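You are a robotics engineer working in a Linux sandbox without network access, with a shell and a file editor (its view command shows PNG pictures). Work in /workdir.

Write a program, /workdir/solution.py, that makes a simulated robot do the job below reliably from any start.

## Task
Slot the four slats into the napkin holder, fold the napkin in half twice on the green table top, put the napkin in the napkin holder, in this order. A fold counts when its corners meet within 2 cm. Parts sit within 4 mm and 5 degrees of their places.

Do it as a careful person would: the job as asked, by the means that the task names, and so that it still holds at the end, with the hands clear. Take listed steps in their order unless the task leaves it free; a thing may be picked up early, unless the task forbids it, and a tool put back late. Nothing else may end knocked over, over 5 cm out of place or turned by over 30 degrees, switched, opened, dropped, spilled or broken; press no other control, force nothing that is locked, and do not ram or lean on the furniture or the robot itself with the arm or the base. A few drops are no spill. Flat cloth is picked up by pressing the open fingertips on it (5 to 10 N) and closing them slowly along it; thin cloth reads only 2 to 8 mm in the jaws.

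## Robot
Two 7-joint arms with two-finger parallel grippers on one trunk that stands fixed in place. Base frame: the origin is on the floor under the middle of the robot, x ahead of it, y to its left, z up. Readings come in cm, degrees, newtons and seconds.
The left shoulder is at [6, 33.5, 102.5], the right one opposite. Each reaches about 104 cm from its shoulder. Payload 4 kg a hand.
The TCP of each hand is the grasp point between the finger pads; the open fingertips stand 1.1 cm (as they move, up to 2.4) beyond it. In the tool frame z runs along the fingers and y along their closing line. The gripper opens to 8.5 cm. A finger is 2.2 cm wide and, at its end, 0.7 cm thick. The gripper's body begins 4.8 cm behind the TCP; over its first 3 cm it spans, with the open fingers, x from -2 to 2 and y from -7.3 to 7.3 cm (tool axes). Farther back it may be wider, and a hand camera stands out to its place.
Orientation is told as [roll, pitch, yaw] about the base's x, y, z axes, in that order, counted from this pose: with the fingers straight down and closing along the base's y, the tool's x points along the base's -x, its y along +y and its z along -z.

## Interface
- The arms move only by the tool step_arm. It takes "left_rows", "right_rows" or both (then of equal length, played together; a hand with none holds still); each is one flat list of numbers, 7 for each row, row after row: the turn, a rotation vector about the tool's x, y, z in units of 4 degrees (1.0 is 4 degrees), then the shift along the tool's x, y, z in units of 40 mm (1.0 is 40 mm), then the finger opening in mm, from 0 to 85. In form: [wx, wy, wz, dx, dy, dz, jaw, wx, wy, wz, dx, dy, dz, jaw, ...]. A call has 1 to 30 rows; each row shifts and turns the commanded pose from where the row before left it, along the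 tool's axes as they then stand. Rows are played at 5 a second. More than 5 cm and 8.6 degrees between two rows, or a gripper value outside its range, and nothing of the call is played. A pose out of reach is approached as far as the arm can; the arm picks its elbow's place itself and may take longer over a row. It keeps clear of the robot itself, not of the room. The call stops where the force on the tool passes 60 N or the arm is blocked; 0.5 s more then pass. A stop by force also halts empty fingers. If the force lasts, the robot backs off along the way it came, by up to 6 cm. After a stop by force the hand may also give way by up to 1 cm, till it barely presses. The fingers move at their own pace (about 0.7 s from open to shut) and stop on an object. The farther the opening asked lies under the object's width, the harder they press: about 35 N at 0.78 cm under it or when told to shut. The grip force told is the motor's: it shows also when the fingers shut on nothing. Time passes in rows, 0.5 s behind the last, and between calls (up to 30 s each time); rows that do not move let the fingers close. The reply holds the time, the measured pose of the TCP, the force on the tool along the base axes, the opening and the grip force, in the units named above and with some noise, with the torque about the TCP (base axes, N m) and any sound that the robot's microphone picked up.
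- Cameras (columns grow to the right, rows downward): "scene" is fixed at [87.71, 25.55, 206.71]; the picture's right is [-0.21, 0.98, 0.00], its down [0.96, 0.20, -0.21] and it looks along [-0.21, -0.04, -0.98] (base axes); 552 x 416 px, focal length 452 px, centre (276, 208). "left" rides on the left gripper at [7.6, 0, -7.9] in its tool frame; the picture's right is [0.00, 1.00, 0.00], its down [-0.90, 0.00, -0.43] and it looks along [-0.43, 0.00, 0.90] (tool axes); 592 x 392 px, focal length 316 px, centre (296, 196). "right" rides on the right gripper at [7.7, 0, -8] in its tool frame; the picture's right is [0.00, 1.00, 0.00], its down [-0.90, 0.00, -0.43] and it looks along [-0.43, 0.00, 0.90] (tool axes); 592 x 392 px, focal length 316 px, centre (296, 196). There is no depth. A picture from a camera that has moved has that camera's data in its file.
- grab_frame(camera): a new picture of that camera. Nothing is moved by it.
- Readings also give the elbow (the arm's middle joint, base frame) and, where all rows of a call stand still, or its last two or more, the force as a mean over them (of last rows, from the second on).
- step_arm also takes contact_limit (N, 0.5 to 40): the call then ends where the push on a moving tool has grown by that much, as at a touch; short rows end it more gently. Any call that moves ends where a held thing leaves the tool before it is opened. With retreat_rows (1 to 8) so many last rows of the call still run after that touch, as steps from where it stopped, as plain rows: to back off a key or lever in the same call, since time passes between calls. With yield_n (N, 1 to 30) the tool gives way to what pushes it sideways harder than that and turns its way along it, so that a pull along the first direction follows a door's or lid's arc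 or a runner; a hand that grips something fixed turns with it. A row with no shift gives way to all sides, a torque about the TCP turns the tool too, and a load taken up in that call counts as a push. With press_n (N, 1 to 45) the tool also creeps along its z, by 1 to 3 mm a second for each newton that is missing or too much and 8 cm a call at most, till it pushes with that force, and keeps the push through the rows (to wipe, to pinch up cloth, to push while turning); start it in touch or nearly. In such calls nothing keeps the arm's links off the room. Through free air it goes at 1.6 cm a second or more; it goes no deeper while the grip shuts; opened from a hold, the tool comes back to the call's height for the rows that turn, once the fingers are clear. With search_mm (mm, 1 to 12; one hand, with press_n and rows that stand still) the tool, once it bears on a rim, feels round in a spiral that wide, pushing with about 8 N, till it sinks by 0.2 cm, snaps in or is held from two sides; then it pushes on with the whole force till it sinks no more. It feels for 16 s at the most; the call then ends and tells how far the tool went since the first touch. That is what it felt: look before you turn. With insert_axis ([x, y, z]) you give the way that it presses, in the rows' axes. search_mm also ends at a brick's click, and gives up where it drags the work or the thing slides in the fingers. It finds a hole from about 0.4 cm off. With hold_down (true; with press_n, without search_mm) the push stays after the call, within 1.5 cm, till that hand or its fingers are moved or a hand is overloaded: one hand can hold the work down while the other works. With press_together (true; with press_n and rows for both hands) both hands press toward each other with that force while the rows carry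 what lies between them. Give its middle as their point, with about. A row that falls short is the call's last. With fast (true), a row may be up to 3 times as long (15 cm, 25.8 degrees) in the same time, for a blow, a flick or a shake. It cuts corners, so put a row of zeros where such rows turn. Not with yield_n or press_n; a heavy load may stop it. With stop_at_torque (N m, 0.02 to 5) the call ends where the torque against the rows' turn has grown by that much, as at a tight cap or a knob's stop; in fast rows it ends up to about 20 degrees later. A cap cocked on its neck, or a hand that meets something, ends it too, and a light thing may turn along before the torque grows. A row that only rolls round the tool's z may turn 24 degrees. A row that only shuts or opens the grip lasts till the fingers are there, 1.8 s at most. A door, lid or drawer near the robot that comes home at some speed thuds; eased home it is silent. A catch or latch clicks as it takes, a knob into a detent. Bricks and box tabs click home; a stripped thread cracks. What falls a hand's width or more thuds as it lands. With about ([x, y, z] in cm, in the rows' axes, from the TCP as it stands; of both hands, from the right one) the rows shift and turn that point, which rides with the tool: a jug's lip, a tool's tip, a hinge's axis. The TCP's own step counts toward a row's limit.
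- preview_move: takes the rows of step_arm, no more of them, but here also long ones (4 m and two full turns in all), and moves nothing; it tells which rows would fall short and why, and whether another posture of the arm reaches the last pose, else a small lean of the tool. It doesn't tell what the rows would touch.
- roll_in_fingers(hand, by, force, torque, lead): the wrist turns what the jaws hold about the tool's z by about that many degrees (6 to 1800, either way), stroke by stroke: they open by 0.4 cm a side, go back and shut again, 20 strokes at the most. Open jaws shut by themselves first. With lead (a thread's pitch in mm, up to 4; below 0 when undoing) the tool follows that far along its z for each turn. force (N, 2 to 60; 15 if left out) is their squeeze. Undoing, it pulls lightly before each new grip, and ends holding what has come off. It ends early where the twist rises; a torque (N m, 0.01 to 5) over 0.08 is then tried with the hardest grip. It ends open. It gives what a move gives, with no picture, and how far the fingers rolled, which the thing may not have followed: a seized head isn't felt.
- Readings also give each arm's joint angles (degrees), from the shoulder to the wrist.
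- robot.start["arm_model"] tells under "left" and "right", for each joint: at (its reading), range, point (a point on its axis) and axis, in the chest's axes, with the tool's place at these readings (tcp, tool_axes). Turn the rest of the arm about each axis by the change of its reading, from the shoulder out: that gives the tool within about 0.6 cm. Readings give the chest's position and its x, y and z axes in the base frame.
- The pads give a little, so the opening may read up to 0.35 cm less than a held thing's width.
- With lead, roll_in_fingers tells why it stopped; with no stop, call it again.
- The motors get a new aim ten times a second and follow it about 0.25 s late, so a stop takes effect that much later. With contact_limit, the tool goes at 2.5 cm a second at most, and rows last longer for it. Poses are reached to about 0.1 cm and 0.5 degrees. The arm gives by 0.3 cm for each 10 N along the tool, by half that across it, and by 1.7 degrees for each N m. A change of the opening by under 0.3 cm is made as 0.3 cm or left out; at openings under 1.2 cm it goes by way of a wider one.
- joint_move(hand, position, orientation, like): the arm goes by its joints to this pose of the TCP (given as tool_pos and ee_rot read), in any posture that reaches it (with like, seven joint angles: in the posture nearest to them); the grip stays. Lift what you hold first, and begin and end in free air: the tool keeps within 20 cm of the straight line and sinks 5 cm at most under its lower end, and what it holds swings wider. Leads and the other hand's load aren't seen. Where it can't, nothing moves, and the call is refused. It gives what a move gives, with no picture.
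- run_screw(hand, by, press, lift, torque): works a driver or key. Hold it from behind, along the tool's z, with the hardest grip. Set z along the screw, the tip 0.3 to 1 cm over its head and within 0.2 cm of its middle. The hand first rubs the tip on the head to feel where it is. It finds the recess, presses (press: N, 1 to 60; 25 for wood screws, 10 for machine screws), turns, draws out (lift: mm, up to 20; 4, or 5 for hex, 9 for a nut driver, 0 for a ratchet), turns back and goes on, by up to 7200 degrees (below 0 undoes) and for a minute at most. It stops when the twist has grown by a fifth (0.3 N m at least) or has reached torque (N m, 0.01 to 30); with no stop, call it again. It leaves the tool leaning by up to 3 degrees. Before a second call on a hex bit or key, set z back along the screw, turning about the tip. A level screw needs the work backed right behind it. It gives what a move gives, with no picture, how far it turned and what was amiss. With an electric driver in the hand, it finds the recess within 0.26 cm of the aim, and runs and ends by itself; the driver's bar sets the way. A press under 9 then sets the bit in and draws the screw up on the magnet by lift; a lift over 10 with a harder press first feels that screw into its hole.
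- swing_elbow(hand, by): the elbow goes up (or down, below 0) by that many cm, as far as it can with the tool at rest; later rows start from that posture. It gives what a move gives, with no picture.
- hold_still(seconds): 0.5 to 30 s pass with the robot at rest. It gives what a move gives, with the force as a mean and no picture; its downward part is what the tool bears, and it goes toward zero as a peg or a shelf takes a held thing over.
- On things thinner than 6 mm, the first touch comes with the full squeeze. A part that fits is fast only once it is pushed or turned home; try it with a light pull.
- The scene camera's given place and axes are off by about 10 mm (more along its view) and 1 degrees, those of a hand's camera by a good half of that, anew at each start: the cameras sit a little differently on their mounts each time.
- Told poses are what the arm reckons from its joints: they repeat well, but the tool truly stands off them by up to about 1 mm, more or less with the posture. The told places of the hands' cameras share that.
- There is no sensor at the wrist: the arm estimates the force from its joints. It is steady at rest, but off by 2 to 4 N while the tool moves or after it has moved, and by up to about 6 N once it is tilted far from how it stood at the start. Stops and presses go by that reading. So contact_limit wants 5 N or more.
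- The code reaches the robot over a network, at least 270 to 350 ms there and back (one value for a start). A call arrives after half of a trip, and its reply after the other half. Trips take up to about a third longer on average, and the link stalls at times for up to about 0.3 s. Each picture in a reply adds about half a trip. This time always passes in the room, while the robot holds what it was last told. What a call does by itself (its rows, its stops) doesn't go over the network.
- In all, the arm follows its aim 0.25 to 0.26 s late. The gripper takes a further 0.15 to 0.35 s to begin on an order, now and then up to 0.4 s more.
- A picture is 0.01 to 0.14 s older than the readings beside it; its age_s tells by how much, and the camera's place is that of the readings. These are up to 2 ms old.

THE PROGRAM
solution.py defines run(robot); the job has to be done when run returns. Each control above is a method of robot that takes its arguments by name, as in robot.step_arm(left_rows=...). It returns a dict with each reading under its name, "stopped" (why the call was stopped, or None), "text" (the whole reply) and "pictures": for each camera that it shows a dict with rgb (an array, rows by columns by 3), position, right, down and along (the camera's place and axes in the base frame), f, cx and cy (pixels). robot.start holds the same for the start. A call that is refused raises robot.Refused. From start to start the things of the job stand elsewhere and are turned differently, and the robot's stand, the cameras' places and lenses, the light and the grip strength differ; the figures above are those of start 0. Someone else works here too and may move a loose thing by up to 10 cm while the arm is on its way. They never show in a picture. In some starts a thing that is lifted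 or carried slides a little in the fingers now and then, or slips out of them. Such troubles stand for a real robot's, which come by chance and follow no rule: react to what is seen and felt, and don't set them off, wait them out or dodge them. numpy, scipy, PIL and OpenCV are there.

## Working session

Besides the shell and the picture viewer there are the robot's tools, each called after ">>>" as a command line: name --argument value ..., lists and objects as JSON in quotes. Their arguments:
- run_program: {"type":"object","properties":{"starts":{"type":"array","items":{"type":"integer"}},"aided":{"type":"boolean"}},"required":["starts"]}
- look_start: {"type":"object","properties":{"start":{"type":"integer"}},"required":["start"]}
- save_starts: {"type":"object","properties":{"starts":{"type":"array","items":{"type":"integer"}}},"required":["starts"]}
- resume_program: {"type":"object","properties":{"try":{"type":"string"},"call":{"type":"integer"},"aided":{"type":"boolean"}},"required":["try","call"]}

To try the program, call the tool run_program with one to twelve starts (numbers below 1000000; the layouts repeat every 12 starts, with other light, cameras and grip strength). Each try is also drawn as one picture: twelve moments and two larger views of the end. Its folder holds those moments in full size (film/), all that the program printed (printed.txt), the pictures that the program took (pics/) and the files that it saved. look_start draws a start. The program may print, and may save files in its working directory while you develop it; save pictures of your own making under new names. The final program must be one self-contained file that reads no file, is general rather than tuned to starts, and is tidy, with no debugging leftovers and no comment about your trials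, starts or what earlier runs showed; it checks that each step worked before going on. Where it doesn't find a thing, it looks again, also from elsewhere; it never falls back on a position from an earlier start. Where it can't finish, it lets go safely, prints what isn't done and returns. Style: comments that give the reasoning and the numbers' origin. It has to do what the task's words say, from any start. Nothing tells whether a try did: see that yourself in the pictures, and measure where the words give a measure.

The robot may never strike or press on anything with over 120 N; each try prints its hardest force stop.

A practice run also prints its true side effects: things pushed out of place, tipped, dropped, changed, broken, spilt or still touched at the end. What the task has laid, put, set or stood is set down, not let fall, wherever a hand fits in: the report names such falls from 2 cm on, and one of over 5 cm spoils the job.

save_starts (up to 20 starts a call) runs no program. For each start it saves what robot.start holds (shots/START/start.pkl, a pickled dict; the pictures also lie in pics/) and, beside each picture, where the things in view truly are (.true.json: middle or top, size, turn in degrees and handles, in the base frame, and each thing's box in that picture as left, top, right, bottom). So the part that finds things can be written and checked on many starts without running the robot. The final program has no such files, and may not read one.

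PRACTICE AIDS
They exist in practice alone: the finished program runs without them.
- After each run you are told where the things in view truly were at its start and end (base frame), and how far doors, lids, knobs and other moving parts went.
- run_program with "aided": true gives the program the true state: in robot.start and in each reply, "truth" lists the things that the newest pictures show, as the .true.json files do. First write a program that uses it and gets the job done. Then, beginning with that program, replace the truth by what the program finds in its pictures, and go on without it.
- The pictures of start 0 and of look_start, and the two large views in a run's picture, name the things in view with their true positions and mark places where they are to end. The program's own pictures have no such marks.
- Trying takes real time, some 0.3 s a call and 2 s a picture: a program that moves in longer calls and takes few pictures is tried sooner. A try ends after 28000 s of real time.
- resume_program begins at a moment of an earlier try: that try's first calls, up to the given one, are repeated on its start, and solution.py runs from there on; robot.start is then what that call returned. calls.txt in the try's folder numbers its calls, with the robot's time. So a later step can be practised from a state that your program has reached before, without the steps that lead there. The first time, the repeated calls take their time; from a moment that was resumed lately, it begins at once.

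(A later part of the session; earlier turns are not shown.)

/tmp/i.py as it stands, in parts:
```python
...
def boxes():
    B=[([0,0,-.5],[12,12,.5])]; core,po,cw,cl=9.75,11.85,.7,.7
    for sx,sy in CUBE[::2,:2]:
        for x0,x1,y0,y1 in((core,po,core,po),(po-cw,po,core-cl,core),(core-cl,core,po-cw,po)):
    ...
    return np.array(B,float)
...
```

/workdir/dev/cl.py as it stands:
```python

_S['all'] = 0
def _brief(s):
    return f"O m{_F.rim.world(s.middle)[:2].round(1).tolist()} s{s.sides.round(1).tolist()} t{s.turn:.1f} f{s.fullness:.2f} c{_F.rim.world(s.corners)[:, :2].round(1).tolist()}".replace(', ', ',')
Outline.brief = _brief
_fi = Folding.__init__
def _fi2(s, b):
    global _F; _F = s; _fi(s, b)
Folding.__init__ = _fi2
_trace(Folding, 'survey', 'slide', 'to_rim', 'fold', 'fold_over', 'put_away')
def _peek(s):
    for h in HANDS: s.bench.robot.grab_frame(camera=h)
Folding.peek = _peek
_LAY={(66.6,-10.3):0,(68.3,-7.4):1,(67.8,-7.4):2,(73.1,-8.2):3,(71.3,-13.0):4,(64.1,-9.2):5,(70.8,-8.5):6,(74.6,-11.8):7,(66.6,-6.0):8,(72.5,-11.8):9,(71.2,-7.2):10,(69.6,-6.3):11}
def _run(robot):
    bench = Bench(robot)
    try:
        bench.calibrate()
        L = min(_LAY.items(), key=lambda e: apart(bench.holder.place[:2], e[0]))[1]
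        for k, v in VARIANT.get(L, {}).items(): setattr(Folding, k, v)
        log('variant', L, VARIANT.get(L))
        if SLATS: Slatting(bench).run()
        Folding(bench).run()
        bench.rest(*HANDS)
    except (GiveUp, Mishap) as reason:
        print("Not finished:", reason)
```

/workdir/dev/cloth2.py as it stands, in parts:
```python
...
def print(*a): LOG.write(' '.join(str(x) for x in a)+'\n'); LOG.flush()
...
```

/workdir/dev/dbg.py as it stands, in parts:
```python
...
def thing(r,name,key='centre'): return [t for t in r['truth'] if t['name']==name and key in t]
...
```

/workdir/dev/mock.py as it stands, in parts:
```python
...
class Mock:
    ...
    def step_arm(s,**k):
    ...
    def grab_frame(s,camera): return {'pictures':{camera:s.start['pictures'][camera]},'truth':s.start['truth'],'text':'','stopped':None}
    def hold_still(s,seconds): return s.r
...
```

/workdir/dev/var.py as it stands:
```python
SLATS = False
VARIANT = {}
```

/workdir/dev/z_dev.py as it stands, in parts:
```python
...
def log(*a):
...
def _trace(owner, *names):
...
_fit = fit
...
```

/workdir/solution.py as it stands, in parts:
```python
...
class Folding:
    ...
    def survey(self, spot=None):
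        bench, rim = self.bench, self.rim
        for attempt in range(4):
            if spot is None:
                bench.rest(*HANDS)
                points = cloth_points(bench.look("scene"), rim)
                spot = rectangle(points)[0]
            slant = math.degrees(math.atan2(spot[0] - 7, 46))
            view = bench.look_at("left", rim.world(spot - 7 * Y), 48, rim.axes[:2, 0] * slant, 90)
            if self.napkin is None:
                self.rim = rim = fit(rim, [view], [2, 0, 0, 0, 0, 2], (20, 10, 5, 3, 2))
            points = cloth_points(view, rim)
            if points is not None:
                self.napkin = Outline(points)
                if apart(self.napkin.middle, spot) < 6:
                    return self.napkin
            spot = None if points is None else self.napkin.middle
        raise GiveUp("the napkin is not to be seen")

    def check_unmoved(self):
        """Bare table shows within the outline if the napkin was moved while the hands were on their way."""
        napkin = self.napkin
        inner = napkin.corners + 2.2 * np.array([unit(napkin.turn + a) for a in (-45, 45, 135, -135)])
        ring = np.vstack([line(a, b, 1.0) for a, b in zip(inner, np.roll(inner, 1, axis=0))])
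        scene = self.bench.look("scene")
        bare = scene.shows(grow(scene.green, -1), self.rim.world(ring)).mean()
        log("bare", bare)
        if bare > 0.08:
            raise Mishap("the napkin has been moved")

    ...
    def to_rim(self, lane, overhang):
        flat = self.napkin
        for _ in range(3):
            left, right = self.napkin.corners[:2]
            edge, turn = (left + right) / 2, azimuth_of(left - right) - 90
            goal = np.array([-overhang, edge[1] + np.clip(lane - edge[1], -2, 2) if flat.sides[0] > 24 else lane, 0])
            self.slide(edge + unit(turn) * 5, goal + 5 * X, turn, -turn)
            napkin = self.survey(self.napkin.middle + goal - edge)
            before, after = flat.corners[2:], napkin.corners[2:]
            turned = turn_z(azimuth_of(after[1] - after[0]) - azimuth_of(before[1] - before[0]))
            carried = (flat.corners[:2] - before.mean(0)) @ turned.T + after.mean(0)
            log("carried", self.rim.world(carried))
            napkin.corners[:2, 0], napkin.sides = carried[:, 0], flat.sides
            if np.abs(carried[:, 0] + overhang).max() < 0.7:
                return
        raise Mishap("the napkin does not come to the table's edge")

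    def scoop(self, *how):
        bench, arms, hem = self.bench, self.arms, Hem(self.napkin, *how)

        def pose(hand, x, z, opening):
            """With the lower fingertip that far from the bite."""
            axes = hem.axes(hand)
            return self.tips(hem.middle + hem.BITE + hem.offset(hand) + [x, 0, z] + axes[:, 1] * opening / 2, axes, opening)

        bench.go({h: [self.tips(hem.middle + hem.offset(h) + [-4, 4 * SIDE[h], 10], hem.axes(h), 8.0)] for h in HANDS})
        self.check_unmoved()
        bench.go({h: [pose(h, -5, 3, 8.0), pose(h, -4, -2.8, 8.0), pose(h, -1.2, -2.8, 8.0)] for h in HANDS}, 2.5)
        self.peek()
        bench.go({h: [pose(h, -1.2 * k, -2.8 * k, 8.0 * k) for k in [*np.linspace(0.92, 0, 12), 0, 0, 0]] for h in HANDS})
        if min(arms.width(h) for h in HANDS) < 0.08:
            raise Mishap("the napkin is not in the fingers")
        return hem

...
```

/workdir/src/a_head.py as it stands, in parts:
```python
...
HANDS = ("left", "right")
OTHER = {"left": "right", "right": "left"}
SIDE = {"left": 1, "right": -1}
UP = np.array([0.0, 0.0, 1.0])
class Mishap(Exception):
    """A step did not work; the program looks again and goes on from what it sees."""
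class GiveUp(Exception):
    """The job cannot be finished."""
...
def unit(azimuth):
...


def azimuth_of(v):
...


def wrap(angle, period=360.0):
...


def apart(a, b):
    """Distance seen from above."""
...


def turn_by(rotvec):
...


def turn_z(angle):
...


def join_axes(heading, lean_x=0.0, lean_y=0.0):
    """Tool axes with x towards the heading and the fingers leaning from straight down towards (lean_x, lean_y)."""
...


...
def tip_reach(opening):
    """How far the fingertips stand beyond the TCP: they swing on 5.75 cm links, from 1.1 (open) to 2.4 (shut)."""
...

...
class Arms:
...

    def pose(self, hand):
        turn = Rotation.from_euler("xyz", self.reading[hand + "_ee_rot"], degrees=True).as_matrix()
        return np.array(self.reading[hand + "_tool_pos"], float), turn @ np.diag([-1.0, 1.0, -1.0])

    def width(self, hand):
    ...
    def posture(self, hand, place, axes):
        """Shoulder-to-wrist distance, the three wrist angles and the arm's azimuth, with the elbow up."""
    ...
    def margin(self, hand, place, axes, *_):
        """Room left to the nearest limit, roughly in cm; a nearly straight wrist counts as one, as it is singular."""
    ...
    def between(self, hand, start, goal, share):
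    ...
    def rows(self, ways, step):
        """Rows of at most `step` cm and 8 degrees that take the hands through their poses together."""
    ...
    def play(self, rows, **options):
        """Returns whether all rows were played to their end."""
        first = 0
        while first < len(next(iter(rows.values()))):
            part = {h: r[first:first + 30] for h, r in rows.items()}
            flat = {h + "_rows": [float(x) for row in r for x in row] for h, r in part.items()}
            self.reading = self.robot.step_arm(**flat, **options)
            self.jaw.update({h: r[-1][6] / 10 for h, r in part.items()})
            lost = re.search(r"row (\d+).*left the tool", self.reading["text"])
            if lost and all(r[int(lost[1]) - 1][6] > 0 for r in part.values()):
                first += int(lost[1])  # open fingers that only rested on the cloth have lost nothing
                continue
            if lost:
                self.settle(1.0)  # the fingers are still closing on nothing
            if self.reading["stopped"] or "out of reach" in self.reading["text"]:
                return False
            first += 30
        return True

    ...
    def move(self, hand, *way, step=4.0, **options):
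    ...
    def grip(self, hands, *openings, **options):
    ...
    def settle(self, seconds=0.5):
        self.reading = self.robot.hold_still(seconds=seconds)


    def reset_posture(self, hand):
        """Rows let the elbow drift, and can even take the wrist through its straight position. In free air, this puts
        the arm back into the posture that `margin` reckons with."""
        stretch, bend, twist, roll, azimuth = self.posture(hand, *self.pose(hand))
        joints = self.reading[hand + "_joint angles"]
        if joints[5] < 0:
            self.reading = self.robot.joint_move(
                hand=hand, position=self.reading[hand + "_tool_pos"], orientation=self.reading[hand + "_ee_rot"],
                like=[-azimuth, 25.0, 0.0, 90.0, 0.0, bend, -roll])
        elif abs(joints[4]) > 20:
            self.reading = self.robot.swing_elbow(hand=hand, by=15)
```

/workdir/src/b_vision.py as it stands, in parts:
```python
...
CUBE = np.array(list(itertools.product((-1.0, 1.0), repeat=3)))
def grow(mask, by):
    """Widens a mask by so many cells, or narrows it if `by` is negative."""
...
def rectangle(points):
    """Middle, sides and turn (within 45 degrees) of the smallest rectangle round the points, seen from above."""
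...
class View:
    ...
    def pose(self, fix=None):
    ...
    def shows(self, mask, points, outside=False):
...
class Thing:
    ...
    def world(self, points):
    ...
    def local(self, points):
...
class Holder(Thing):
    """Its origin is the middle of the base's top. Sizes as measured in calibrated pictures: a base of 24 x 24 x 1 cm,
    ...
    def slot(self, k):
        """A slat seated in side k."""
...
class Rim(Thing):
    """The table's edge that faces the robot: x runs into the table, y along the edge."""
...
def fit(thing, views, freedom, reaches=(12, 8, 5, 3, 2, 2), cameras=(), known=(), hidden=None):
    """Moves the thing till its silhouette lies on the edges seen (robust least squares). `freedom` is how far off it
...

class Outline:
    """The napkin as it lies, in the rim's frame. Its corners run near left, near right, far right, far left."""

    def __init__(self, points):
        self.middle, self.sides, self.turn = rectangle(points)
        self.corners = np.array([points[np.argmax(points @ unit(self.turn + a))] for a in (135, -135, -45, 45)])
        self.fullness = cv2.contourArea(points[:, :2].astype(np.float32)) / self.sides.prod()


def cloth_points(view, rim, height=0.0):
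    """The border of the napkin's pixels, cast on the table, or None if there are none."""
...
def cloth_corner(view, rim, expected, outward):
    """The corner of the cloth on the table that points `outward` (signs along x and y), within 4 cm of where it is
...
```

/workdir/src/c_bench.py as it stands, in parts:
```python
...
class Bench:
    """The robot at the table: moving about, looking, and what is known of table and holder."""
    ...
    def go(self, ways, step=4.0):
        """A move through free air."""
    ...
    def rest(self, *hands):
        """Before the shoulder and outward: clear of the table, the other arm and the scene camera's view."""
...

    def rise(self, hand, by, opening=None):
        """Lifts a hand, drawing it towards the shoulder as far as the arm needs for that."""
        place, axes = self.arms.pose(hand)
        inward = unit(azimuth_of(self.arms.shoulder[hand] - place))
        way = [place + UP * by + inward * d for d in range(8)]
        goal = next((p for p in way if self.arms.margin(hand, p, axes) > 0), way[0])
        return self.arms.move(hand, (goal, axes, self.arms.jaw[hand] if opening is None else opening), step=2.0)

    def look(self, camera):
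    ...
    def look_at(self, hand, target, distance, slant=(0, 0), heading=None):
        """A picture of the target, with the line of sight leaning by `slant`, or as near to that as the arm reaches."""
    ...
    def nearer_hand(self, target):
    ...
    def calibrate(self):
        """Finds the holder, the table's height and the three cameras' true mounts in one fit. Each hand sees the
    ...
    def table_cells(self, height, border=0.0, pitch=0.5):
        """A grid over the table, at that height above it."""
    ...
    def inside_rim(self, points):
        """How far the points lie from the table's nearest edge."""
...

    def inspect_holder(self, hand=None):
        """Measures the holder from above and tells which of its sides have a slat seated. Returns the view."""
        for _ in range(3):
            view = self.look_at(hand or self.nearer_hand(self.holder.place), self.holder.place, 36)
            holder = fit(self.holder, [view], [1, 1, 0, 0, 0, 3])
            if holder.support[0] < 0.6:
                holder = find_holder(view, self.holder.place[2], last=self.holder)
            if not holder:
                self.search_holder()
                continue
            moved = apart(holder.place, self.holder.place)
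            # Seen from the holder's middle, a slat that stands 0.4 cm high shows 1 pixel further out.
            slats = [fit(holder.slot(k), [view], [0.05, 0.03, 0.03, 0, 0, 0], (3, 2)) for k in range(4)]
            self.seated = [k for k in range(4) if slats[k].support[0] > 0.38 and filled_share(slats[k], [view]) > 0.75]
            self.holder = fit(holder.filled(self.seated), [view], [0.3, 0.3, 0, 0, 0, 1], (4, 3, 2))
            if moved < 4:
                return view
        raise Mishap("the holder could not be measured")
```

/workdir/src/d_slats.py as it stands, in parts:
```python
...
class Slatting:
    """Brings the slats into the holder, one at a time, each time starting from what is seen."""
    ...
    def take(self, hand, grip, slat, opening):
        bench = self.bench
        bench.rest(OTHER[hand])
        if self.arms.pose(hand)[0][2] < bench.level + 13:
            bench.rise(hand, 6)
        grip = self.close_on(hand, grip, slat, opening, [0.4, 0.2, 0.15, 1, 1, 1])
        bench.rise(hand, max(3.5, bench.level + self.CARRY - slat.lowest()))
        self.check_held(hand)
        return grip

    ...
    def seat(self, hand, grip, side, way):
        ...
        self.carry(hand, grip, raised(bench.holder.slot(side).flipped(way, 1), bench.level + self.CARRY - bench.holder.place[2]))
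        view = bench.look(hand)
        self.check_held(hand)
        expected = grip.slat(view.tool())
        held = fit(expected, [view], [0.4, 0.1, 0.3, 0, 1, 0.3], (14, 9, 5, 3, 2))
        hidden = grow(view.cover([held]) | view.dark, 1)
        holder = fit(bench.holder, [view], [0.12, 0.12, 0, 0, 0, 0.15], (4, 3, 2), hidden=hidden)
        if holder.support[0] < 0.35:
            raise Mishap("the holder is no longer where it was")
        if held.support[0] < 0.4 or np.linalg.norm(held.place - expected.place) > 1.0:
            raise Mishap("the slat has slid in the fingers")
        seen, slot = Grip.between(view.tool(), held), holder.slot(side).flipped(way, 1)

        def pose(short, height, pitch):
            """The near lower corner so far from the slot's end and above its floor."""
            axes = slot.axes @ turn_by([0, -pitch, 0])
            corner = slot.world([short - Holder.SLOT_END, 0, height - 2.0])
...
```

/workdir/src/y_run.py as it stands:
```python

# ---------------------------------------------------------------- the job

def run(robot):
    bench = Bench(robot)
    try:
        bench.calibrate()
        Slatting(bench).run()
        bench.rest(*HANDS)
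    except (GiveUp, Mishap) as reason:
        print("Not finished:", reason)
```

```bash
cd /workdir; cp src/e_napkin.py dev/e_old2.py; cat > src/e_napkin.py <<'E'


# ---------------------------------------------------------------- napkin

def key(x=0.0, y=0.0, z=0.0, lean=0.0, turn=0.0, opening=0.0):
    """A state of the hands at the napkin, or a change of one: a place in the rim's frame, the fingers' lean away from
    the robot, a turn about the vertical, and the opening."""
    return np.array([x, y, z, lean, turn, opening], float)


def path(keys, pitch):
    """One key for each row, from the first (left out) through the others, at `pitch` cm or 5 x `pitch` degrees a row."""
    counts = [math.ceil(np.linalg.norm((b - a) * key(1, 1, 1, 0.2, 0.2), axis=-1).max() / pitch)
              for a, b in zip(keys, keys[1:])]
    return [k for a, b, count in zip(keys, keys[1:], counts) for k in np.linspace(a, b, count + 1)[1:]]


def arc(start, end, bulge, count):
    """Keys on a parabola whose middle stands off the straight line by `bulge`."""
    return [start + (end - start) * t + bulge * 4 * t * (1 - t) for t in np.linspace(0, 1, count + 1)[1:]]


class Hem:
    """How the two hands hold an edge of the napkin that overhangs the table's rim.

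    A pinch from above leaves a pleat and a loose corner, and may miss the lower layers. At the rim one finger gets
    under the edge, and the pads take all layers flat by their faces, a known way from the corners.
    The fingers lean 33 degrees away from the robot, as far as the elbows allow there. A hand's lean to the side only
    turns its pads in their own plane: it keeps the left wrist bent and clear of the right hand's camera, and it gives
    the right hand more reach."""
    LEAN = 33
    BITE = key(0.3, 0, 0.5, LEAN)  # where the fingertips meet: the lower one just clears the rim on its way there

    def __init__(self, napkin, side_leans, insets):
        self.y = napkin.corners[:2, 1].mean()
        self.bite = self.BITE + key(y=self.y)
        self.corners = dict(zip(HANDS, napkin.corners))
        self.flap = self.BITE[0] - napkin.corners[:2, 0].mean()  # the length of cloth behind the fingertips
        self.hanging = napkin.sides[0] - 0.8 - self.flap  # and before them; bulges and blur add 0.8 cm to an outline
        self.side_leans, self.insets = dict(zip(HANDS, side_leans)), dict(zip(HANDS, insets))

    def fingertips(self, hand, state):
        """The place and axes of this hand's fingertips when the key is that of the middle between both hands."""
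        frame = turn_z(state[4]) @ turn_by([0, -state[3], 0])
        slant = abs(math.sin(math.radians(self.side_leans[hand])))
        # The pads, 1.1 cm to either side, keep off the very corner, which droops most and would be doubled over.
        across = self.corners[hand][1] - self.y - SIDE[hand] * (self.insets[hand] + self.flap * slant)
        return (state[:3] + frame @ [0, across, 1.1 * slant],
                frame @ turn_by([self.side_leans[hand], 0, 0]) @ join_axes(90))

    def way_in(self):
        """Keys of the lower fingertips: down before the overhang, under it, and up to the bite as the jaws shut."""
        approach = [key(x, 0, z, opening=8) for x, z in ((-5, 3), (-4.5, 0), (-4, -2.8), (-2.6, -2.8))]
        return [self.bite + k for k in [*approach, *np.linspace(key(-1.2, 0, -2.8, opening=8), key(), 13)]]

    def ready(self):
        """Above the way in, the hands 4 cm further apart each, to spare their cameras while they turn into place."""
        return np.array([self.bite + key(-7.5, 4 * SIDE[hand], 7.5, opening=8) for hand in HANDS])


class Folding:
    """Folds the napkin twice and lays it in the holder, each step starting from what is seen.
    Places are in the rim's frame: x into the table, y to the left, z up from the table top."""

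    def __init__(self, bench):
        self.bench, self.arms = bench, bench.arms
        # The table's outline in the scene picture takes in about 1 cm of its side; the first survey corrects the rest.
        self.rim = Rim(bench.table.world([1 - bench.table.boxes[0, 1, 0], 0, 0]), bench.table.axes)
        self.napkin = None  # its outline at the last survey
        self.hem = None  # while the hands are at an edge
        self.side = None  # of the open napkin's outline
        self.folds = 0
        self.open_end = 0.0  # after the second fold, the direction of the side opposite its crease

    def run(self):
        for _ in range(7):
            try:
                spot = self.search()
                for _ in range(12):
                    if apart(self.rim.world(spot), self.bench.holder.place) > 12:
                        spot = self.next_step(self.survey(spot))
                    elif self.lies_inside():
                        return
                raise GiveUp("the napkin does not do as it should")
            except Mishap as mishap:
                reason = mishap
                self.let_go()
        raise GiveUp(reason)

    def next_step(self, napkin):
        """Does what the outline calls for, and returns where that leaves the napkin."""
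        if not self.folds:
            self.side = napkin.sides.max()
        halved = napkin.sides < 0.75 * self.side
        self.folds = halved.sum()
        # The edge to be taken next has to face the robot: a short end of the strip, the open end of the packet.
        turn = -90 - napkin.turn if halved[0] else -napkin.turn
        if self.folds == 2:
            self.open_end = napkin.turn + 90 * round((self.open_end - napkin.turn) / 90)
            turn = wrap(270 - self.open_end) - 90
        if abs(turn) > 20 or napkin.corners[:, 0].min() < -0.8:
            return self.arrange(turn)
        # Layers that miss each other widen the outline; a corner that is turned over or a heap hollows it.
        if np.abs(napkin.sides - np.where(halved, self.side / 2 + 0.4, self.side)).max() > 2.5 or napkin.fullness < 0.78:
            raise Mishap("the napkin does not lie flat and square")
        return (self.fold, self.fold_over, self.put_away)[self.folds]()

    # -- finding

    def search(self):
        """Roughly where the napkin is: by the scene camera, or else by the hand cameras along the table."""
        bench = self.bench
        bench.rest(*HANDS)
        for y in (None, 30, 0, -30):
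            if y is None:
                view = bench.look("scene")
            else:
                target = self.rim.world([15, y - self.rim.place[1], 0])
                view = bench.look_at(bench.nearer_hand(target), target, 48)
            points = cloth_points(view, self.rim)
            if points is not None:
                return rectangle(points)[0]
        raise Mishap("the napkin is not to be seen")

    def survey(self, spot):
        """Measures the napkin from 48 cm, which takes it in whole. The camera stays 7 cm inside the rim, where the arm
        reaches that high, and aims 7 cm to the right, so that the fingers cover none of the cloth."""
        for _ in range(3):
            slant = self.rim.axes[:2, 0] * math.degrees(math.atan2(spot[0] - 7, 46))
            view = self.bench.look_at("left", self.rim.world(spot - [0, 7, 0]), 48, slant, 90)
            if self.rim.support is None or self.rim.support[0] < 0.5:
                self.rim = fit(self.rim, [view], [2, 0, 0, 0, 0, 2], (20, 10, 5, 3, 2))
            points = cloth_points(view, self.rim)
            if points is None:
                break
            self.napkin = Outline(points)
            if apart(self.napkin.middle, spot) < 6:
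                return self.napkin
            spot = self.napkin.middle
        raise Mishap("the napkin is not where it was")

    def check_unmoved(self):
        """Bare table shows within the outline if the napkin was moved while the hands were on their way."""
        napkin, scene = self.napkin, self.bench.look("scene")
        inner = napkin.corners + 2.2 * np.array([unit(napkin.turn + a) for a in (-45, 45, 135, -135)])
        ring = np.linspace(inner, np.roll(inner, 1, axis=0), 25).reshape(-1, 3)
        if scene.shows(grow(scene.green, -1), self.rim.world(ring)).mean() > 0.08:
            raise Mishap("the napkin has been moved")

    def lane(self, room, wish):
        """The y with that much free table to either side, or as much as there is, nearest the wish (base frame)."""
        bench = self.bench
        cells, scene = bench.table_cells(1.0), bench.look("scene")
        taken = scene.shows(grow(grow(scene.wood | scene.red, -1), 1), cells) & (bench.inside_rim(cells) > 2.5)
        taken = self.rim.local(np.vstack([cells[taken], bench.holder.world(CUBE * [12, 12, 0])]))[:, 1]
        return max(self.napkin.middle[1] + np.arange(-14, 14.1, 0.25),
                   key=lambda y: min(np.abs(taken - y).min(), room) - 0.01 * abs(self.rim.place[1] + y - wish))

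    def find_corners(self, hover, x, outward):
        """With the held edge hovering short of the corners on the table, each hand's camera sees its own one. Returns
        how far they lie from where the way of laying should have left them, at x and in line with the hands."""
        hem, errors = self.hem, {}
        for up in (0, 2.5):
            if up:
                self.carry([hover + key(z=up)], step=1.3)
            for hand in HANDS:
                expected = np.array([x, hover[1] + hem.corners[hand][1] - hem.y, 0])
                corner = cloth_corner(self.bench.look(hand), self.rim, expected, np.array([outward, SIDE[hand]]))
                if corner is not None:
                    errors[hand] = key(*corner - expected)
            if len(errors) == 2:
                break
        if not errors:
            raise Mishap("the napkin's lower corners are not to be seen")
        return np.array([errors.get(hand, errors.get(OTHER[hand])) for hand in HANDS])

    # -- moving

    def tips(self, hand, point, axes, opening):
        """The pose that has the fingertips at this point. Near the end of its reach the hand leans outward about
        them, which brings the wrist back."""
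        tip, axes = self.rim.world(point), self.rim.axes @ axes
        tilt = np.cross(unit(azimuth_of(tip - self.arms.shoulder[hand])), UP)
        for extra in range(40):
            leaning = turn_by(tilt * extra) @ axes
            place = tip - leaning[:, 2] * tip_reach(opening)
            if self.arms.posture(hand, place, leaning)[0] < 72:
                break
        return place, leaning, opening

    def slide(self, hand, *keys):
        """Presses the open fingertips on the cloth and takes it along through the keys. The pads grip it better than
        the table does, and 8.5 cm apart they turn it too. 6 N is enough, and leaves no dent."""
        bench, arms = self.bench, self.arms

        def poses(states, up):
            return [self.tips(hand, state[:3] + UP * up, join_axes(state[4]), 8.5) for state in states]

        bench.rest(OTHER[hand])
        bench.go({hand: poses([keys[0] + key(z=z) for z in (8, 3)], 0)})
        bench.go({hand: poses(keys[:1], 0.5)}, 1.0)
        self.check_unmoved()
        arms.grip([hand], *[8.5] * 6, press_n=6)
        depth = arms.pose(hand)[0][2] - poses(keys[:1], 0)[0][0][2]
        arms.move(hand, *poses([*path(keys, 0.8), keys[-1]], depth), press_n=6)
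        bench.go({hand: poses([keys[-1] + key(z=z) for z in (1.5, 4, 9)], 0)})

    def carry(self, keys, still=0, step=4.0):
        """Takes both hands through the keys, each one key for both or a pair. With `still`, the keys tell the place of
        the far (1) or the near (-1) fingertip instead of the middle between them."""
        ways = {hand: [] for hand in HANDS}
        for pair in keys:
            for hand, state in zip(HANDS, np.broadcast_to(pair, (2, 6))):
                point, axes = self.hem.fingertips(hand, state)
                ways[hand].append(self.tips(hand, point - still * axes[:, 1] * state[5] / 2, axes, state[5]))
        self.bench.go(ways, step)
        if not np.any(keys[-1][..., 5]) and not self.holds_hem():
            raise Mishap("the napkin is not in the fingers")

    def holds_hem(self):
        """Even one layer keeps the shut jaws 0.2 cm apart."""
        return all(self.arms.jaw[hand] == 0 and self.arms.width(hand) > 0.08 for hand in HANDS)

    def release(self, state, still, steps):
        """Opens to 1.6 cm, waits for the fingers, and draws them off in steps of (opening, ahead, up)."""
        hem, ahead = self.hem, unit(np.mean(state[..., 4]))
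        keys = [state + key(*ahead * x + UP * z, opening=opening) for opening, x, z in [(1.6, 0, 0)] * 4 + steps]
        try:
            self.carry(keys, still)
        finally:
            self.hem = hem if self.holds_hem() else None

    # -- the steps

    def arrange(self, turn):
        """Turns the napkin about its middle, just far enough inside the rim for its corners to swing past. It ends
        where both arms reach it well: the strip, which the right hand has to follow furthest, more to the right."""
        napkin = self.napkin
        radius = np.hypot(*napkin.sides) / 2
        heading = napkin.turn + 90 * (turn < 45)
        start = key(*napkin.middle, turn=heading)
        # The cloth twists a little under the fingers and stays 2.5 % behind.
        turned = key(radius + 0.5, self.lane(radius + 1.5, 26), 0, turn=heading + 1.025 * turn)
        keys = [start, turned]
        if self.folds == 1:
            keys.append(turned + key(y=self.lane(napkin.sides.min() / 2 + 2, 20.5) - turned[1]))
        self.slide("left", *keys)
        self.open_end += turn
        return keys[-1][:3]

    def to_rim(self, lane, overhang):
        """Draws the napkin by its near edge, so that it is pulled and stays flat, till that edge overhangs the rim."""
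        flat = self.napkin
        for _ in range(3):
            left, right = self.napkin.corners[:2]
            edge, turn = (left + right) / 2, azimuth_of(left - right) - 90
            # More than 2 cm aside would wrinkle it.
            goal = np.array([-overhang, edge[1] + np.clip(lane - edge[1], -2, 2), 0])
            self.slide("left", key(*edge + unit(turn) * 5, turn=turn), key(*goal + [5, 0, 0]))
            napkin = self.survey(self.napkin.middle + goal - edge)
            # The overhang droops and looks shorter than it is, so its length is told from the far corners.
            before, after = flat.corners[2:], napkin.corners[2:]
            turned = turn_z(azimuth_of(after[1] - after[0]) - azimuth_of(before[1] - before[0]))
            napkin.corners[:2, 0] = ((flat.corners[:2] - before.mean(0)) @ turned.T + after.mean(0))[:, 0]
            napkin.sides = flat.sides
            if np.abs(napkin.corners[:2, 0] + overhang).max() < 0.7:
                return
        raise Mishap("the napkin does not come to the table's edge")

    def scoop(self, side_leans, insets):
        hem = self.hem = Hem(self.napkin, side_leans, insets)
        self.carry([hem.ready()], -1)
        self.check_unmoved()
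        self.carry(hem.way_in()[:5], -1, 3.2)
        self.carry(hem.way_in()[5:] + [hem.bite] * 3, -1)
        return hem

    def fold(self):
        """The first fold. The open napkin is longer than the right arm reaches, so it is lifted till it hangs free,
        which also smooths it, and is laid out from near the rim: half of it away from the robot, and the rest back."""
        lane = self.lane(20, 20)
        self.to_rim(lane, 1.9)
        hem = self.scoop((-15, 0), (1.7, 1.7))
        landing, half = 7.5, (hem.hanging + hem.flap) / 2  # the hands need 7.5 cm of table to draw back over
        # The cloth hangs 1 cm before the fingertips, and they go on by 2.5 cm till it lands.
        hung = key(landing - 3.5, lane, hem.hanging + 2, hem.LEAN)
        # It is laid 1.5 cm past its middle, so that the way back rolls the crease into place instead of dragging it.
        laid = key(landing + half + 1.8, lane, hem.hanging - half - 1.5, hem.LEAN)
        hover = key(landing + hem.flap + 4, lane, 4.5, hem.LEAN)
        self.carry(path([hem.bite, key(3, hem.y, 18, hem.LEAN), hung], 2.0))
        self.arms.settle(1.0)  # till it has stopped swinging
        self.carry(path([hung, laid], 1.3))
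        self.carry(arc(laid, hover, key(-0.7, 0, 0.7), 10))
        # The pads hold the flap slanting and the cloth stretched: laid flat and let go, its corners come 0.6 cm nearer
        # and 0.2 cm further out.
        goal = self.find_corners(hover, landing, -1) + [
            key(landing + hem.BITE[0] - hem.corners[hand][0] + 0.6, lane - 0.2 * SIDE[hand], 0.8, hem.LEAN)
            for hand in HANDS]
        self.carry(path([hover, goal + key(z=1.2)], 1.0) + path([goal + key(z=1.2), goal], 0.61))
        # The lower finger stays put while the upper one opens, and is then drawn out from under the flap.
        self.release(goal, -1, [(2.6, -1, 0), (3.6, -2, 0.1), (4.6, -3, 0.2), (5, -4, 0.3), (5, -6, 1.3), (5, -5, 9)])
        return np.array([landing + half / 2, lane, 0])

    def fold_over(self):
        """The second fold. The strip's two layers would part if it hung free, so its far half stays on the table. The
        near end is lifted till it has drawn the far end within reach, and is then turned over onto it."""
        self.to_rim(self.lane(self.napkin.sides[1] / 2 + 2, 20.5), 2.2)
        hem = self.scoop((-25, 10), (1.7, 1.7))
        far = 16.5  # half the strip's length: the crease comes to lie at the rim
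        # Up at the rim, then on a quarter circle round the crease. The fingers come upright, as the cloth then runs
        # straight out of them.
        rising = [hem.bite, key(-1, hem.y, 3, hem.LEAN), key(-1.5, hem.y, hem.hanging - far + 4.5, 20)]
        over = [key(far - back, hem.y, up, lean)
                for back, up, lean in ((17, 14, 12), (14.5, 13, 6), (12, 11.7, 3), (9, 9.7, 0), (6.3, 7, 0))]
        self.carry(path(rising + over, 1.2))
        # The fingertips stop short by the flap, which falls forward when they open, and 0.9 cm up, on four layers.
        goal = self.find_corners(over[-1], far, 1) + [
            key(far - hem.BITE[0] + hem.corners[hand][0] - 0.2, hem.y + 0.3, 0.9) for hand in HANDS]
        self.carry(path([over[-1], goal + key(-1.1, 0, 2.7)], 1.1) + path([goal + key(-1.1, 0, 2.7), goal], 0.8))
        self.open_end = 0.0
        # The near finger opens back over the top layer, and the far one then makes way for the flap.
        self.release(goal, 1, [(2.6, 0, 0), (3.6, 0, 0.1), (4.4, 0, 0.2), (4.4, 0, 0.2), (4.4, 0.7, 0.6), (4.4, 1.4, 1),
                               (4.4, 1.4, 2.2), (4.4, -2, 7.2)])
        return np.array([far / 2, hem.y, 0])

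    def put_away(self):
        """The packet is taken by its open end, where the pads hold all four layers, so that nothing can swing open.
        Its crease is set down near the holder's far side, and it is laid down towards the robot."""
        bench = self.bench
        Slatting(bench).run()  # measures the holder afresh, and sees that all slats are still seated
        self.to_rim(self.napkin.middle[1], 2.6)
        # The left pad keeps 3 cm from the first fold's crease, which is stiff enough to prop the jaws open.
        hem = self.scoop((-20, 7), (3.0, 1.7))
        # Of the holder's sides, the one between 52 degrees right and 38 left of straight ahead suits both arms best.
        turn = wrap(azimuth_of(bench.holder.axes[:, 0]) + 7, 90) - 7 - azimuth_of(self.rim.axes[:, 0])
        middle, ahead = self.rim.local(bench.holder.place), unit(turn)
        # The packet is 16 cm long. It passes 2.5 cm over the slats, and at 10 degrees of lean the hands fit between.
        lifted = key(6, hem.y, hem.hanging + 7.5, hem.LEAN)
        over, landed = (key(*middle + ahead * 8.2 + UP * (hem.hanging + z), 10, turn) for z in (6.5, 0.5))
        down = key(*middle + ahead * (hem.flap - 7.8) + UP * 0.8, 10, turn)
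        self.carry(path([hem.bite, lifted, over], 1.8))
        self.arms.settle(1.0)
        views = [bench.look(hand) for hand in HANDS]
        if max(fit(bench.holder, [view], [0.3, 0.3, 0, 0, 0, 1], (4, 3, 2), hidden=grow(view.cloth | view.dark, 2))
               .support[0] for view in views) < 0.35:
            raise Mishap("the holder is no longer where it was")
        # A nearly straight way down keeps the cloth slack, so that it doesn't drag its crease along.
        self.carry(path([over, landed], 1.2) + arc(landed, down, key(*(UP - ahead) * 0.5), 18))
        self.release(down, 0, [(2.6, 0.4, 0.3), (3.6, 0.3, 0.7), (3.6, 0.3, 1), (3.6, 0.2, 1.4), (4.2, 0.1, 2.2),
                               (5, -0.1, 3.3), (6, -0.3, 4.5), (6, -1, 8.5), (6, -2, 14)])
        return middle

    def lies_inside(self):
        """Whether the packet lies between the slats. If it rides on one, it is slid towards the middle."""
        bench = self.bench
        points = cloth_points(bench.inspect_holder(), self.rim, 1.5)
        if points is None:
            raise Mishap("the napkin is not in the holder")
        self.napkin = Outline(points)
        if self.napkin.sides.max() > 0.75 * self.side:
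            raise GiveUp("the napkin has come unfolded")
        if np.abs(bench.holder.local(self.rim.world(points))[:, :2]).max() < Holder.SLOT_LINE:
            return True
        heading, middle = azimuth_of(self.rim.local(bench.holder.slot(0).place) - self.rim.local(bench.holder.place)), \
            self.rim.local(bench.holder.place)
        self.slide(bench.nearer_hand(bench.holder.place), key(*self.napkin.middle + UP * 1.5, turn=wrap(heading, 90)),
                   key(*middle + UP * 0.5, turn=wrap(heading, 90)))
        return False

    def let_go(self):
        """After a mishap. Cloth that both hands still hold is lifted till it hangs free and laid out flat again, with
        the held edge back at the rim; there the hands go out the way they came in."""
        bench, hem = self.bench, self.hem
        try:
            if hem and self.holds_hem():
                hung = key(hem.hanging, hem.y, hem.hanging + 2, hem.LEAN)
                bench.rise_together(8)
                self.carry([hung], step=1.8)
                self.arms.settle(1.0)
                self.carry(path([hung, hem.bite], 1.3))
            if hem and all(self.rim.local(self.arms.pose(hand)[0])[0] < 1.5 for hand in HANDS):
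                shut = not any(self.arms.jaw.values())
                self.carry((hem.way_in()[::-1] if shut else []) + [hem.ready()], -1, 3.2)
        except Mishap:
            pass
        self.hem = None
        bench.lower_and_open()
E
```

```text
(no output)
```

```bash
cd /workdir; python - <<'E'
import re
def sub(f,a,b,n=1):
    s=open(f).read(); assert s.count(a)>=1,(f,a); assert n!=1 or s.count(a)==1,(f,a,s.count(a)); open(f,'w').write(s.replace(a,b))
e='src/e_napkin.py'
sub(e,'''        approach = [key(x, 0, z, opening=8) for x, z in ((-5, 3), (-4.5, 0), (-4, -2.8), (-2.6, -2.8))]
        return [self.bite + k for k in [*approach, *np.linspace(key(-1.2, 0, -2.8, opening=8), key(), 13)]]
''','''        *before, under = (key(x, 0, z, opening=8) for x, z in ((-5, 3), (-4, -2.8), (-1.2, -2.8)))
        return [self.bite + k for k in [*before, *np.linspace(under, key(), 13)]]
''')
sub(e,'''        self.carry(hem.way_in()[:5], -1, 3.2)
        self.carry(hem.way_in()[5:] + [hem.bite] * 3, -1)
''','''        self.carry(hem.way_in()[:3], -1, 2.5)
        self.carry(hem.way_in()[3:] + [hem.bite] * 3, -1)
''')
sub(e,'''        hem, ahead = self.hem, unit(np.mean(state[..., 4]))
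        keys = [state + key(*ahead * x + UP * z, opening=opening) for opening, x, z in [(1.6, 0, 0)] * 4 + steps]
        try:
            self.carry(keys, still)
        finally:
            self.hem = hem if self.holds_hem() else None
''','''        ahead, steps = unit(np.mean(state[..., 4])), [(1.6, 0, 0)] * 4 + steps
        self.carry([state + key(*ahead * x + UP * z, opening=opening) for opening, x, z in steps], still)
        self.hem = None
''')
sub(e,"turn = wrap(270 - self.open_end) - 90","turn = wrap(225 - self.open_end) - 45")
sub(e,'''        self.hem = None  # while the hands are at an edge
''','''        self.obstacles = None  # the y of all else that stands on the table
        self.hem = None  # while the hands are at an edge
''')
sub(e,'''        self.folds = halved.sum()
''','''        self.folds, self.obstacles = int(halved.sum()), self.find_obstacles()
''')
sub(e,'''    def lane(self, room, wish):
        """The y with that much free table to either side, or as much as there is, nearest the wish (base frame)."""
        bench = self.bench
        cells, scene = bench.table_cells(1.0), bench.look("scene")
        taken = scene.shows(grow(grow(scene.wood | scene.red, -1), 1), cells) & (bench.inside_rim(cells) > 2.5)
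        taken = self.rim.local(np.vstack([cells[taken], bench.holder.world(CUBE * [12, 12, 0])]))[:, 1]
        return max(self.napkin.middle[1] + np.arange(-14, 14.1, 0.25),
                   key=lambda y: min(np.abs(taken - y).min(), room) - 0.01 * abs(self.rim.place[1] + y - wish))
''','''    def find_obstacles(self):
        taken = self.rim.local(self.bench.taken_places())
        return taken[taken[:, 0] < 45, 1]  # the napkin never lies further back once it is worked on

    def lane(self, room, wish):
        """The y with that much free table to either side, or as much as there is, nearest the wish (base frame)."""
        return max(self.napkin.middle[1] + np.arange(-14, 14.1, 0.25),
                   key=lambda y: min(np.abs(self.obstacles - y).min(), room) - 0.01 * abs(self.rim.place[1] + y - wish))
''')
sub(e,"self.carry(path([hover, goal + key(z=1.2)], 1.0) + path([goal + key(z=1.2), goal], 0.61))","self.carry(path([hover, goal + key(z=1.2), goal], 0.9))")
sub(e,"self.carry(path([over[-1], goal + key(-1.1, 0, 2.7)], 1.1) + path([goal + key(-1.1, 0, 2.7), goal], 0.8))","self.carry(path([over[-1], goal + key(-1.1, 0, 2.7), goal], 0.9))")
sub(e,'''        middle, ahead = self.rim.local(bench.holder.place), unit(turn)
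        # The packet is 16 cm long. It passes 2.5 cm over the slats, and at 10 degrees of lean the hands fit between.
''','''        middle, ahead, half = self.rim.local(bench.holder.place), unit(turn), (hem.hanging + hem.flap) / 2
        # The packet passes 2.5 cm over the slats, and at 10 degrees of lean the hands fit between them.
''')
sub(e,"ahead * 8.2 + UP","ahead * (half + 0.2) + UP")
sub(e,"ahead * (hem.flap - 7.8)","ahead * (hem.flap - half + 0.2)")
sub(e,'''        heading, middle = azimuth_of(self.rim.local(bench.holder.slot(0).place) - self.rim.local(bench.holder.place)), \\
            self.rim.local(bench.holder.place)
        self.slide(bench.nearer_hand(bench.holder.place), key(*self.napkin.middle + UP * 1.5, turn=wrap(heading, 90)),
                   key(*middle + UP * 0.5, turn=wrap(heading, 90)))
''','''        middles = self.napkin.middle, self.rim.local(bench.holder.place)
        self.slide(bench.nearer_hand(bench.holder.place), *(key(x, y, 1.5) for x, y, _ in middles))
''')
sub(e,"bench.rise_together(8)","bench.rise(HANDS, 8)")
sub(e,"[hem.ready()], -1, 3.2)","[hem.ready()], -1, 2.5)")
sub(e,"bench.lower_and_open()","bench.let_go()")

c='src/c_bench.py'
sub(c,'''    def rise(self, hand, by, opening=None):
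        """Lifts a hand, drawing it towards the shoulder as far as the arm needs for that."""
        place, axes = self.arms.pose(hand)
        inward = unit(azimuth_of(self.arms.shoulder[hand] - place))
        way = [place + UP * by + inward * d for d in range(8)]
        goal = next((p for p in way if self.arms.margin(hand, p, axes) > 0), way[0])
        return self.arms.move(hand, (goal, axes, self.arms.jaw[hand] if opening is None else opening), step=2.0)
''','''    def rise(self, hands, by, opening=None):
        """Lifts the hands, drawing each towards its shoulder as far as the arm needs for that."""
        arms, ways = self.arms, {}
        for hand in hands:
            place, axes = arms.pose(hand)
            inward = unit(azimuth_of(arms.shoulder[hand] - place))
            goals = [place + UP * by + inward * d for d in range(8)]
            goal = next((p for p in goals if arms.margin(hand, p, axes) > 0), goals[0])
            ways[hand] = [(goal, axes, arms.jaw[hand] if opening is None else opening)]
        arms.play(arms.rows(ways, 2.0))

    def let_go(self):
        """The last resort: shut hands go straight down till they touch, and open there. Low hands then come up."""
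        arms = self.arms
        shut = {hand: arms.pose(hand) for hand in HANDS if arms.jaw[hand] == 0}
        if shut:
            ways = {hand: [(np.r_[place[:2], self.level + 3.2], axes)] for hand, (place, axes) in shut.items()}
            arms.play(arms.rows(ways, 1.0), contact_limit=8)
            arms.grip(shut, *[max(map(arms.width, shut)) + 1.5] * 4)
        low = [hand for hand in HANDS if self.table and arms.pose(hand)[0][2] < self.level + 11]
        if low:
            self.rise(low, 10)
''')
sub(c,'''    def inspect_holder(self''','''    def taken_places(self):
        """Points of all that is wooden or red on the table; its own wooden edge shows up to 2.5 cm inside the rim."""
        cells, scene = self.table_cells(1.0), self.look("scene")
        taken = scene.shows(grow(grow(scene.wood | scene.red, -1), 1), cells) & (self.inside_rim(cells) > 2.5)
        return np.vstack([cells[taken], self.holder.world(np.mgrid[-12:13:2, -12:13:2, 0:1].reshape(3, -1).T)])

    def inspect_holder(self''')
d='src/d_slats.py'
sub(d,'''        cells, scene = bench.table_cells(1.0), bench.look("scene")
        taken = scene.shows(grow(grow(scene.wood | scene.red, -1), 1), cells) & (bench.inside_rim(cells) > 2)
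        taken = np.vstack([cells[taken][::3], bench.holder.world(np.mgrid[-12:13:2, -12:13:2, 0:1].reshape(3, -1).T)])
        middles = bench.table_cells(2.0, -13.0, 4.0).reshape(-1, 3)
''','''        taken, middles = bench.taken_places()[::3], bench.table_cells(2.0, -13.0, 4.0).reshape(-1, 3)
''')
sub(d,"bench.rise(hand,","bench.rise([hand],",0)
a='src/a_head.py'
sub(a,'''        self.reading = self.robot.hold_still(seconds=seconds)


''','''        self.call("hold_still", seconds=seconds)

''')
sub(a,"            self.reading = self.robot.step_arm(**flat, **options)\n",'            self.call("step_arm", **flat, **options)\n')
sub(a,'''    def pose(self, hand):
''','''    def call(self, control, **arguments):
        try:
            self.reading = getattr(self.robot, control)(**arguments)
        except self.robot.Refused as reason:
            raise Mishap(f"the robot refused a move: {reason}") from None

    def pose(self, hand):
''')
sub(a,'''        stretch, bend, twist, roll, azimuth = self.posture(hand, *self.pose(hand))
        joints = self.reading[hand + "_joint angles"]
        if joints[5] < 0:
            self.reading = self.robot.joint_move(
                hand=hand, position=self.reading[hand + "_tool_pos"], orientation=self.reading[hand + "_ee_rot"],
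                like=[-azimuth, 25.0, 0.0, 90.0, 0.0, bend, -roll])
        elif abs(joints[4]) > 20:
            self.reading = self.robot.swing_elbow(hand=hand, by=15)
''','''        _, bend, _, roll, azimuth = self.posture(hand, *self.pose(hand))
        joints = self.reading[hand + "_joint angles"]
        if joints[5] < 0:
            self.call("joint_move", hand=hand, position=self.reading[hand + "_tool_pos"],
                      orientation=self.reading[hand + "_ee_rot"], like=[-azimuth, 25.0, 0.0, 90.0, 0.0, bend, -roll])
        elif abs(joints[4]) > 20:
            self.call("swing_elbow", hand=hand, by=15)
''')
sub('src/b_vision.py','\n\n\n\nclass Outline','\n\n\nclass Outline')
open('src/y_run.py','w').write('''

# ---------------------------------------------------------------- the job

def run(robot):
    bench, folding = Bench(robot), None
    try:
        bench.calibrate()
        Slatting(bench).run()
        folding = Folding(bench)
        folding.run()
    except (GiveUp, Mishap) as reason:
        print(f"Not done ({reason}): {4 - len(bench.seated)} of the 4 slats, {2 - (folding.folds if folding else 0)} "
              "of the 2 folds, and putting the napkin in the holder.")
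    try:
        bench.let_go()
        bench.rest(*HANDS)
    except Mishap as reason:
        print(f"Not done ({reason}): drawing the hands back.")
''')
open('dev/cl.py','w').write('''
def _brief(s):
    return f"O m{_F.rim.world(s.middle)[:2].round(1).tolist()} s{s.sides.round(1).tolist()} t{s.turn:.1f} f{s.fullness:.2f} c{_F.rim.world(s.corners)[:, :2].round(1).tolist()}".replace(', ', ',')
Outline.brief = _brief
_fi = Folding.__init__
def _fi2(s, b):
    global _F; _F = s; _S['all'] = 0; _fi(s, b)
Folding.__init__ = _fi2
_fit2 = fit
def fit(thing, views, freedom, *a, **k):
    r = _fit(thing, views, freedom, *a, **k)
    who = _tb.extract_stack()[-2].name
    if who in ('close_on', 'seat', 'calibrate', 'inspect_holder', 'put_away', '<genexpr>') : log('fit', r, 'd', thing.local(r.place))
    if who == 'survey': log('rim', r.place, azimuth_of(r.axes[:, 0]), r.support)
    return r
_cc = cloth_corner
def cloth_corner(view, rim, expected, outward):
    c = _cc(view, rim, expected, outward)
    log('corner', 'left' if outward[1] > 0 else 'right', rim.world(expected), c is not None and rim.world(c)); return c
_rel = Folding.release
def _release(s, *a):
    if PEEK:
        for h in HANDS: s.bench.robot.grab_frame(camera=h)
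    _rel(s, *a)
Folding.release = _release
_trace(Folding, 'survey', 'arrange', 'to_rim', 'fold', 'fold_over', 'put_away', 'lies_inside', 'let_go', 'lane', 'search')
_LAY={(66.6,-10.3):0,(68.3,-7.4):1,(67.8,-7.4):2,(73.1,-8.2):3,(71.3,-13.0):4,(64.1,-9.2):5,(70.8,-8.5):6,(74.6,-11.8):7,(66.6,-6.0):8,(72.5,-11.8):9,(71.2,-7.2):10,(69.6,-6.3):11}
_cal = Bench.calibrate
def _cal2(bench):
    _cal(bench)
    L = _S['L'] = min(_LAY.items(), key=lambda e: apart(bench.holder.place[:2], e[0]))[1]
    for k, v in VARIANT.get(L, {}).items(): setattr(Folding, k, v)
    log('variant', L, VARIANT.get(L))
Bench.calibrate = _cal2
_sr = Slatting.run
Slatting.run = lambda s: _sr(s) if SLATS else s.bench.inspect_holder() and None
''')
open('dev/var.py','w').write('SLATS = True\nPEEK = True\nVARIANT = {}\n')
E
grep -n "rise(" src/*.py; dev/build.sh z_dev cl var; awk 'length>120{print FILENAME": "FNR": "length}' src/*.py
```

```text
src/c_bench.py:35:    def rise(self, hands, by, opening=None):
src/c_bench.py:56:            self.rise(low, 10)
src/d_slats.py:213:            bench.rise([hand], 6)
src/d_slats.py:215:        bench.rise([hand], max(3.5, bench.level + self.CARRY - slat.lowest()))
src/d_slats.py:275:        self.bench.rise([hand], 4)
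src/d_slats.py:276:        self.bench.rise([hand], 6, 6.0)
src/d_slats.py:337:        bench.rise([hand], 10)
src/d_slats.py:345:                bench.rise([hand], 12 - height, 0 if arms.holds(hand) else max(arms.jaw[hand], 1.6))
src/d_slats.py:354:                    bench.rise([hand], bench.level + 24 - arms.pose(hand)[0][2])
src/e_napkin.py:373:                bench.rise(HANDS, 8)
UNDEFINED _F in _brief
1662 solution.py
src/b_vision.py: 66: 121
src/b_vision.py: 305: 136
src/b_vision.py: 372: 122
src/b_vision.py: 389: 130
src/c_bench.py: 123: 125
src/d_slats.py: 85: 121
src/d_slats.py: 115: 129
src/d_slats.py: 227: 127
src/d_slats.py: 245: 129
src/d_slats.py: 292: 123
src/d_slats.py: 323: 127
src/e_napkin.py: 12: 121
src/e_napkin.py: 105: 121
```

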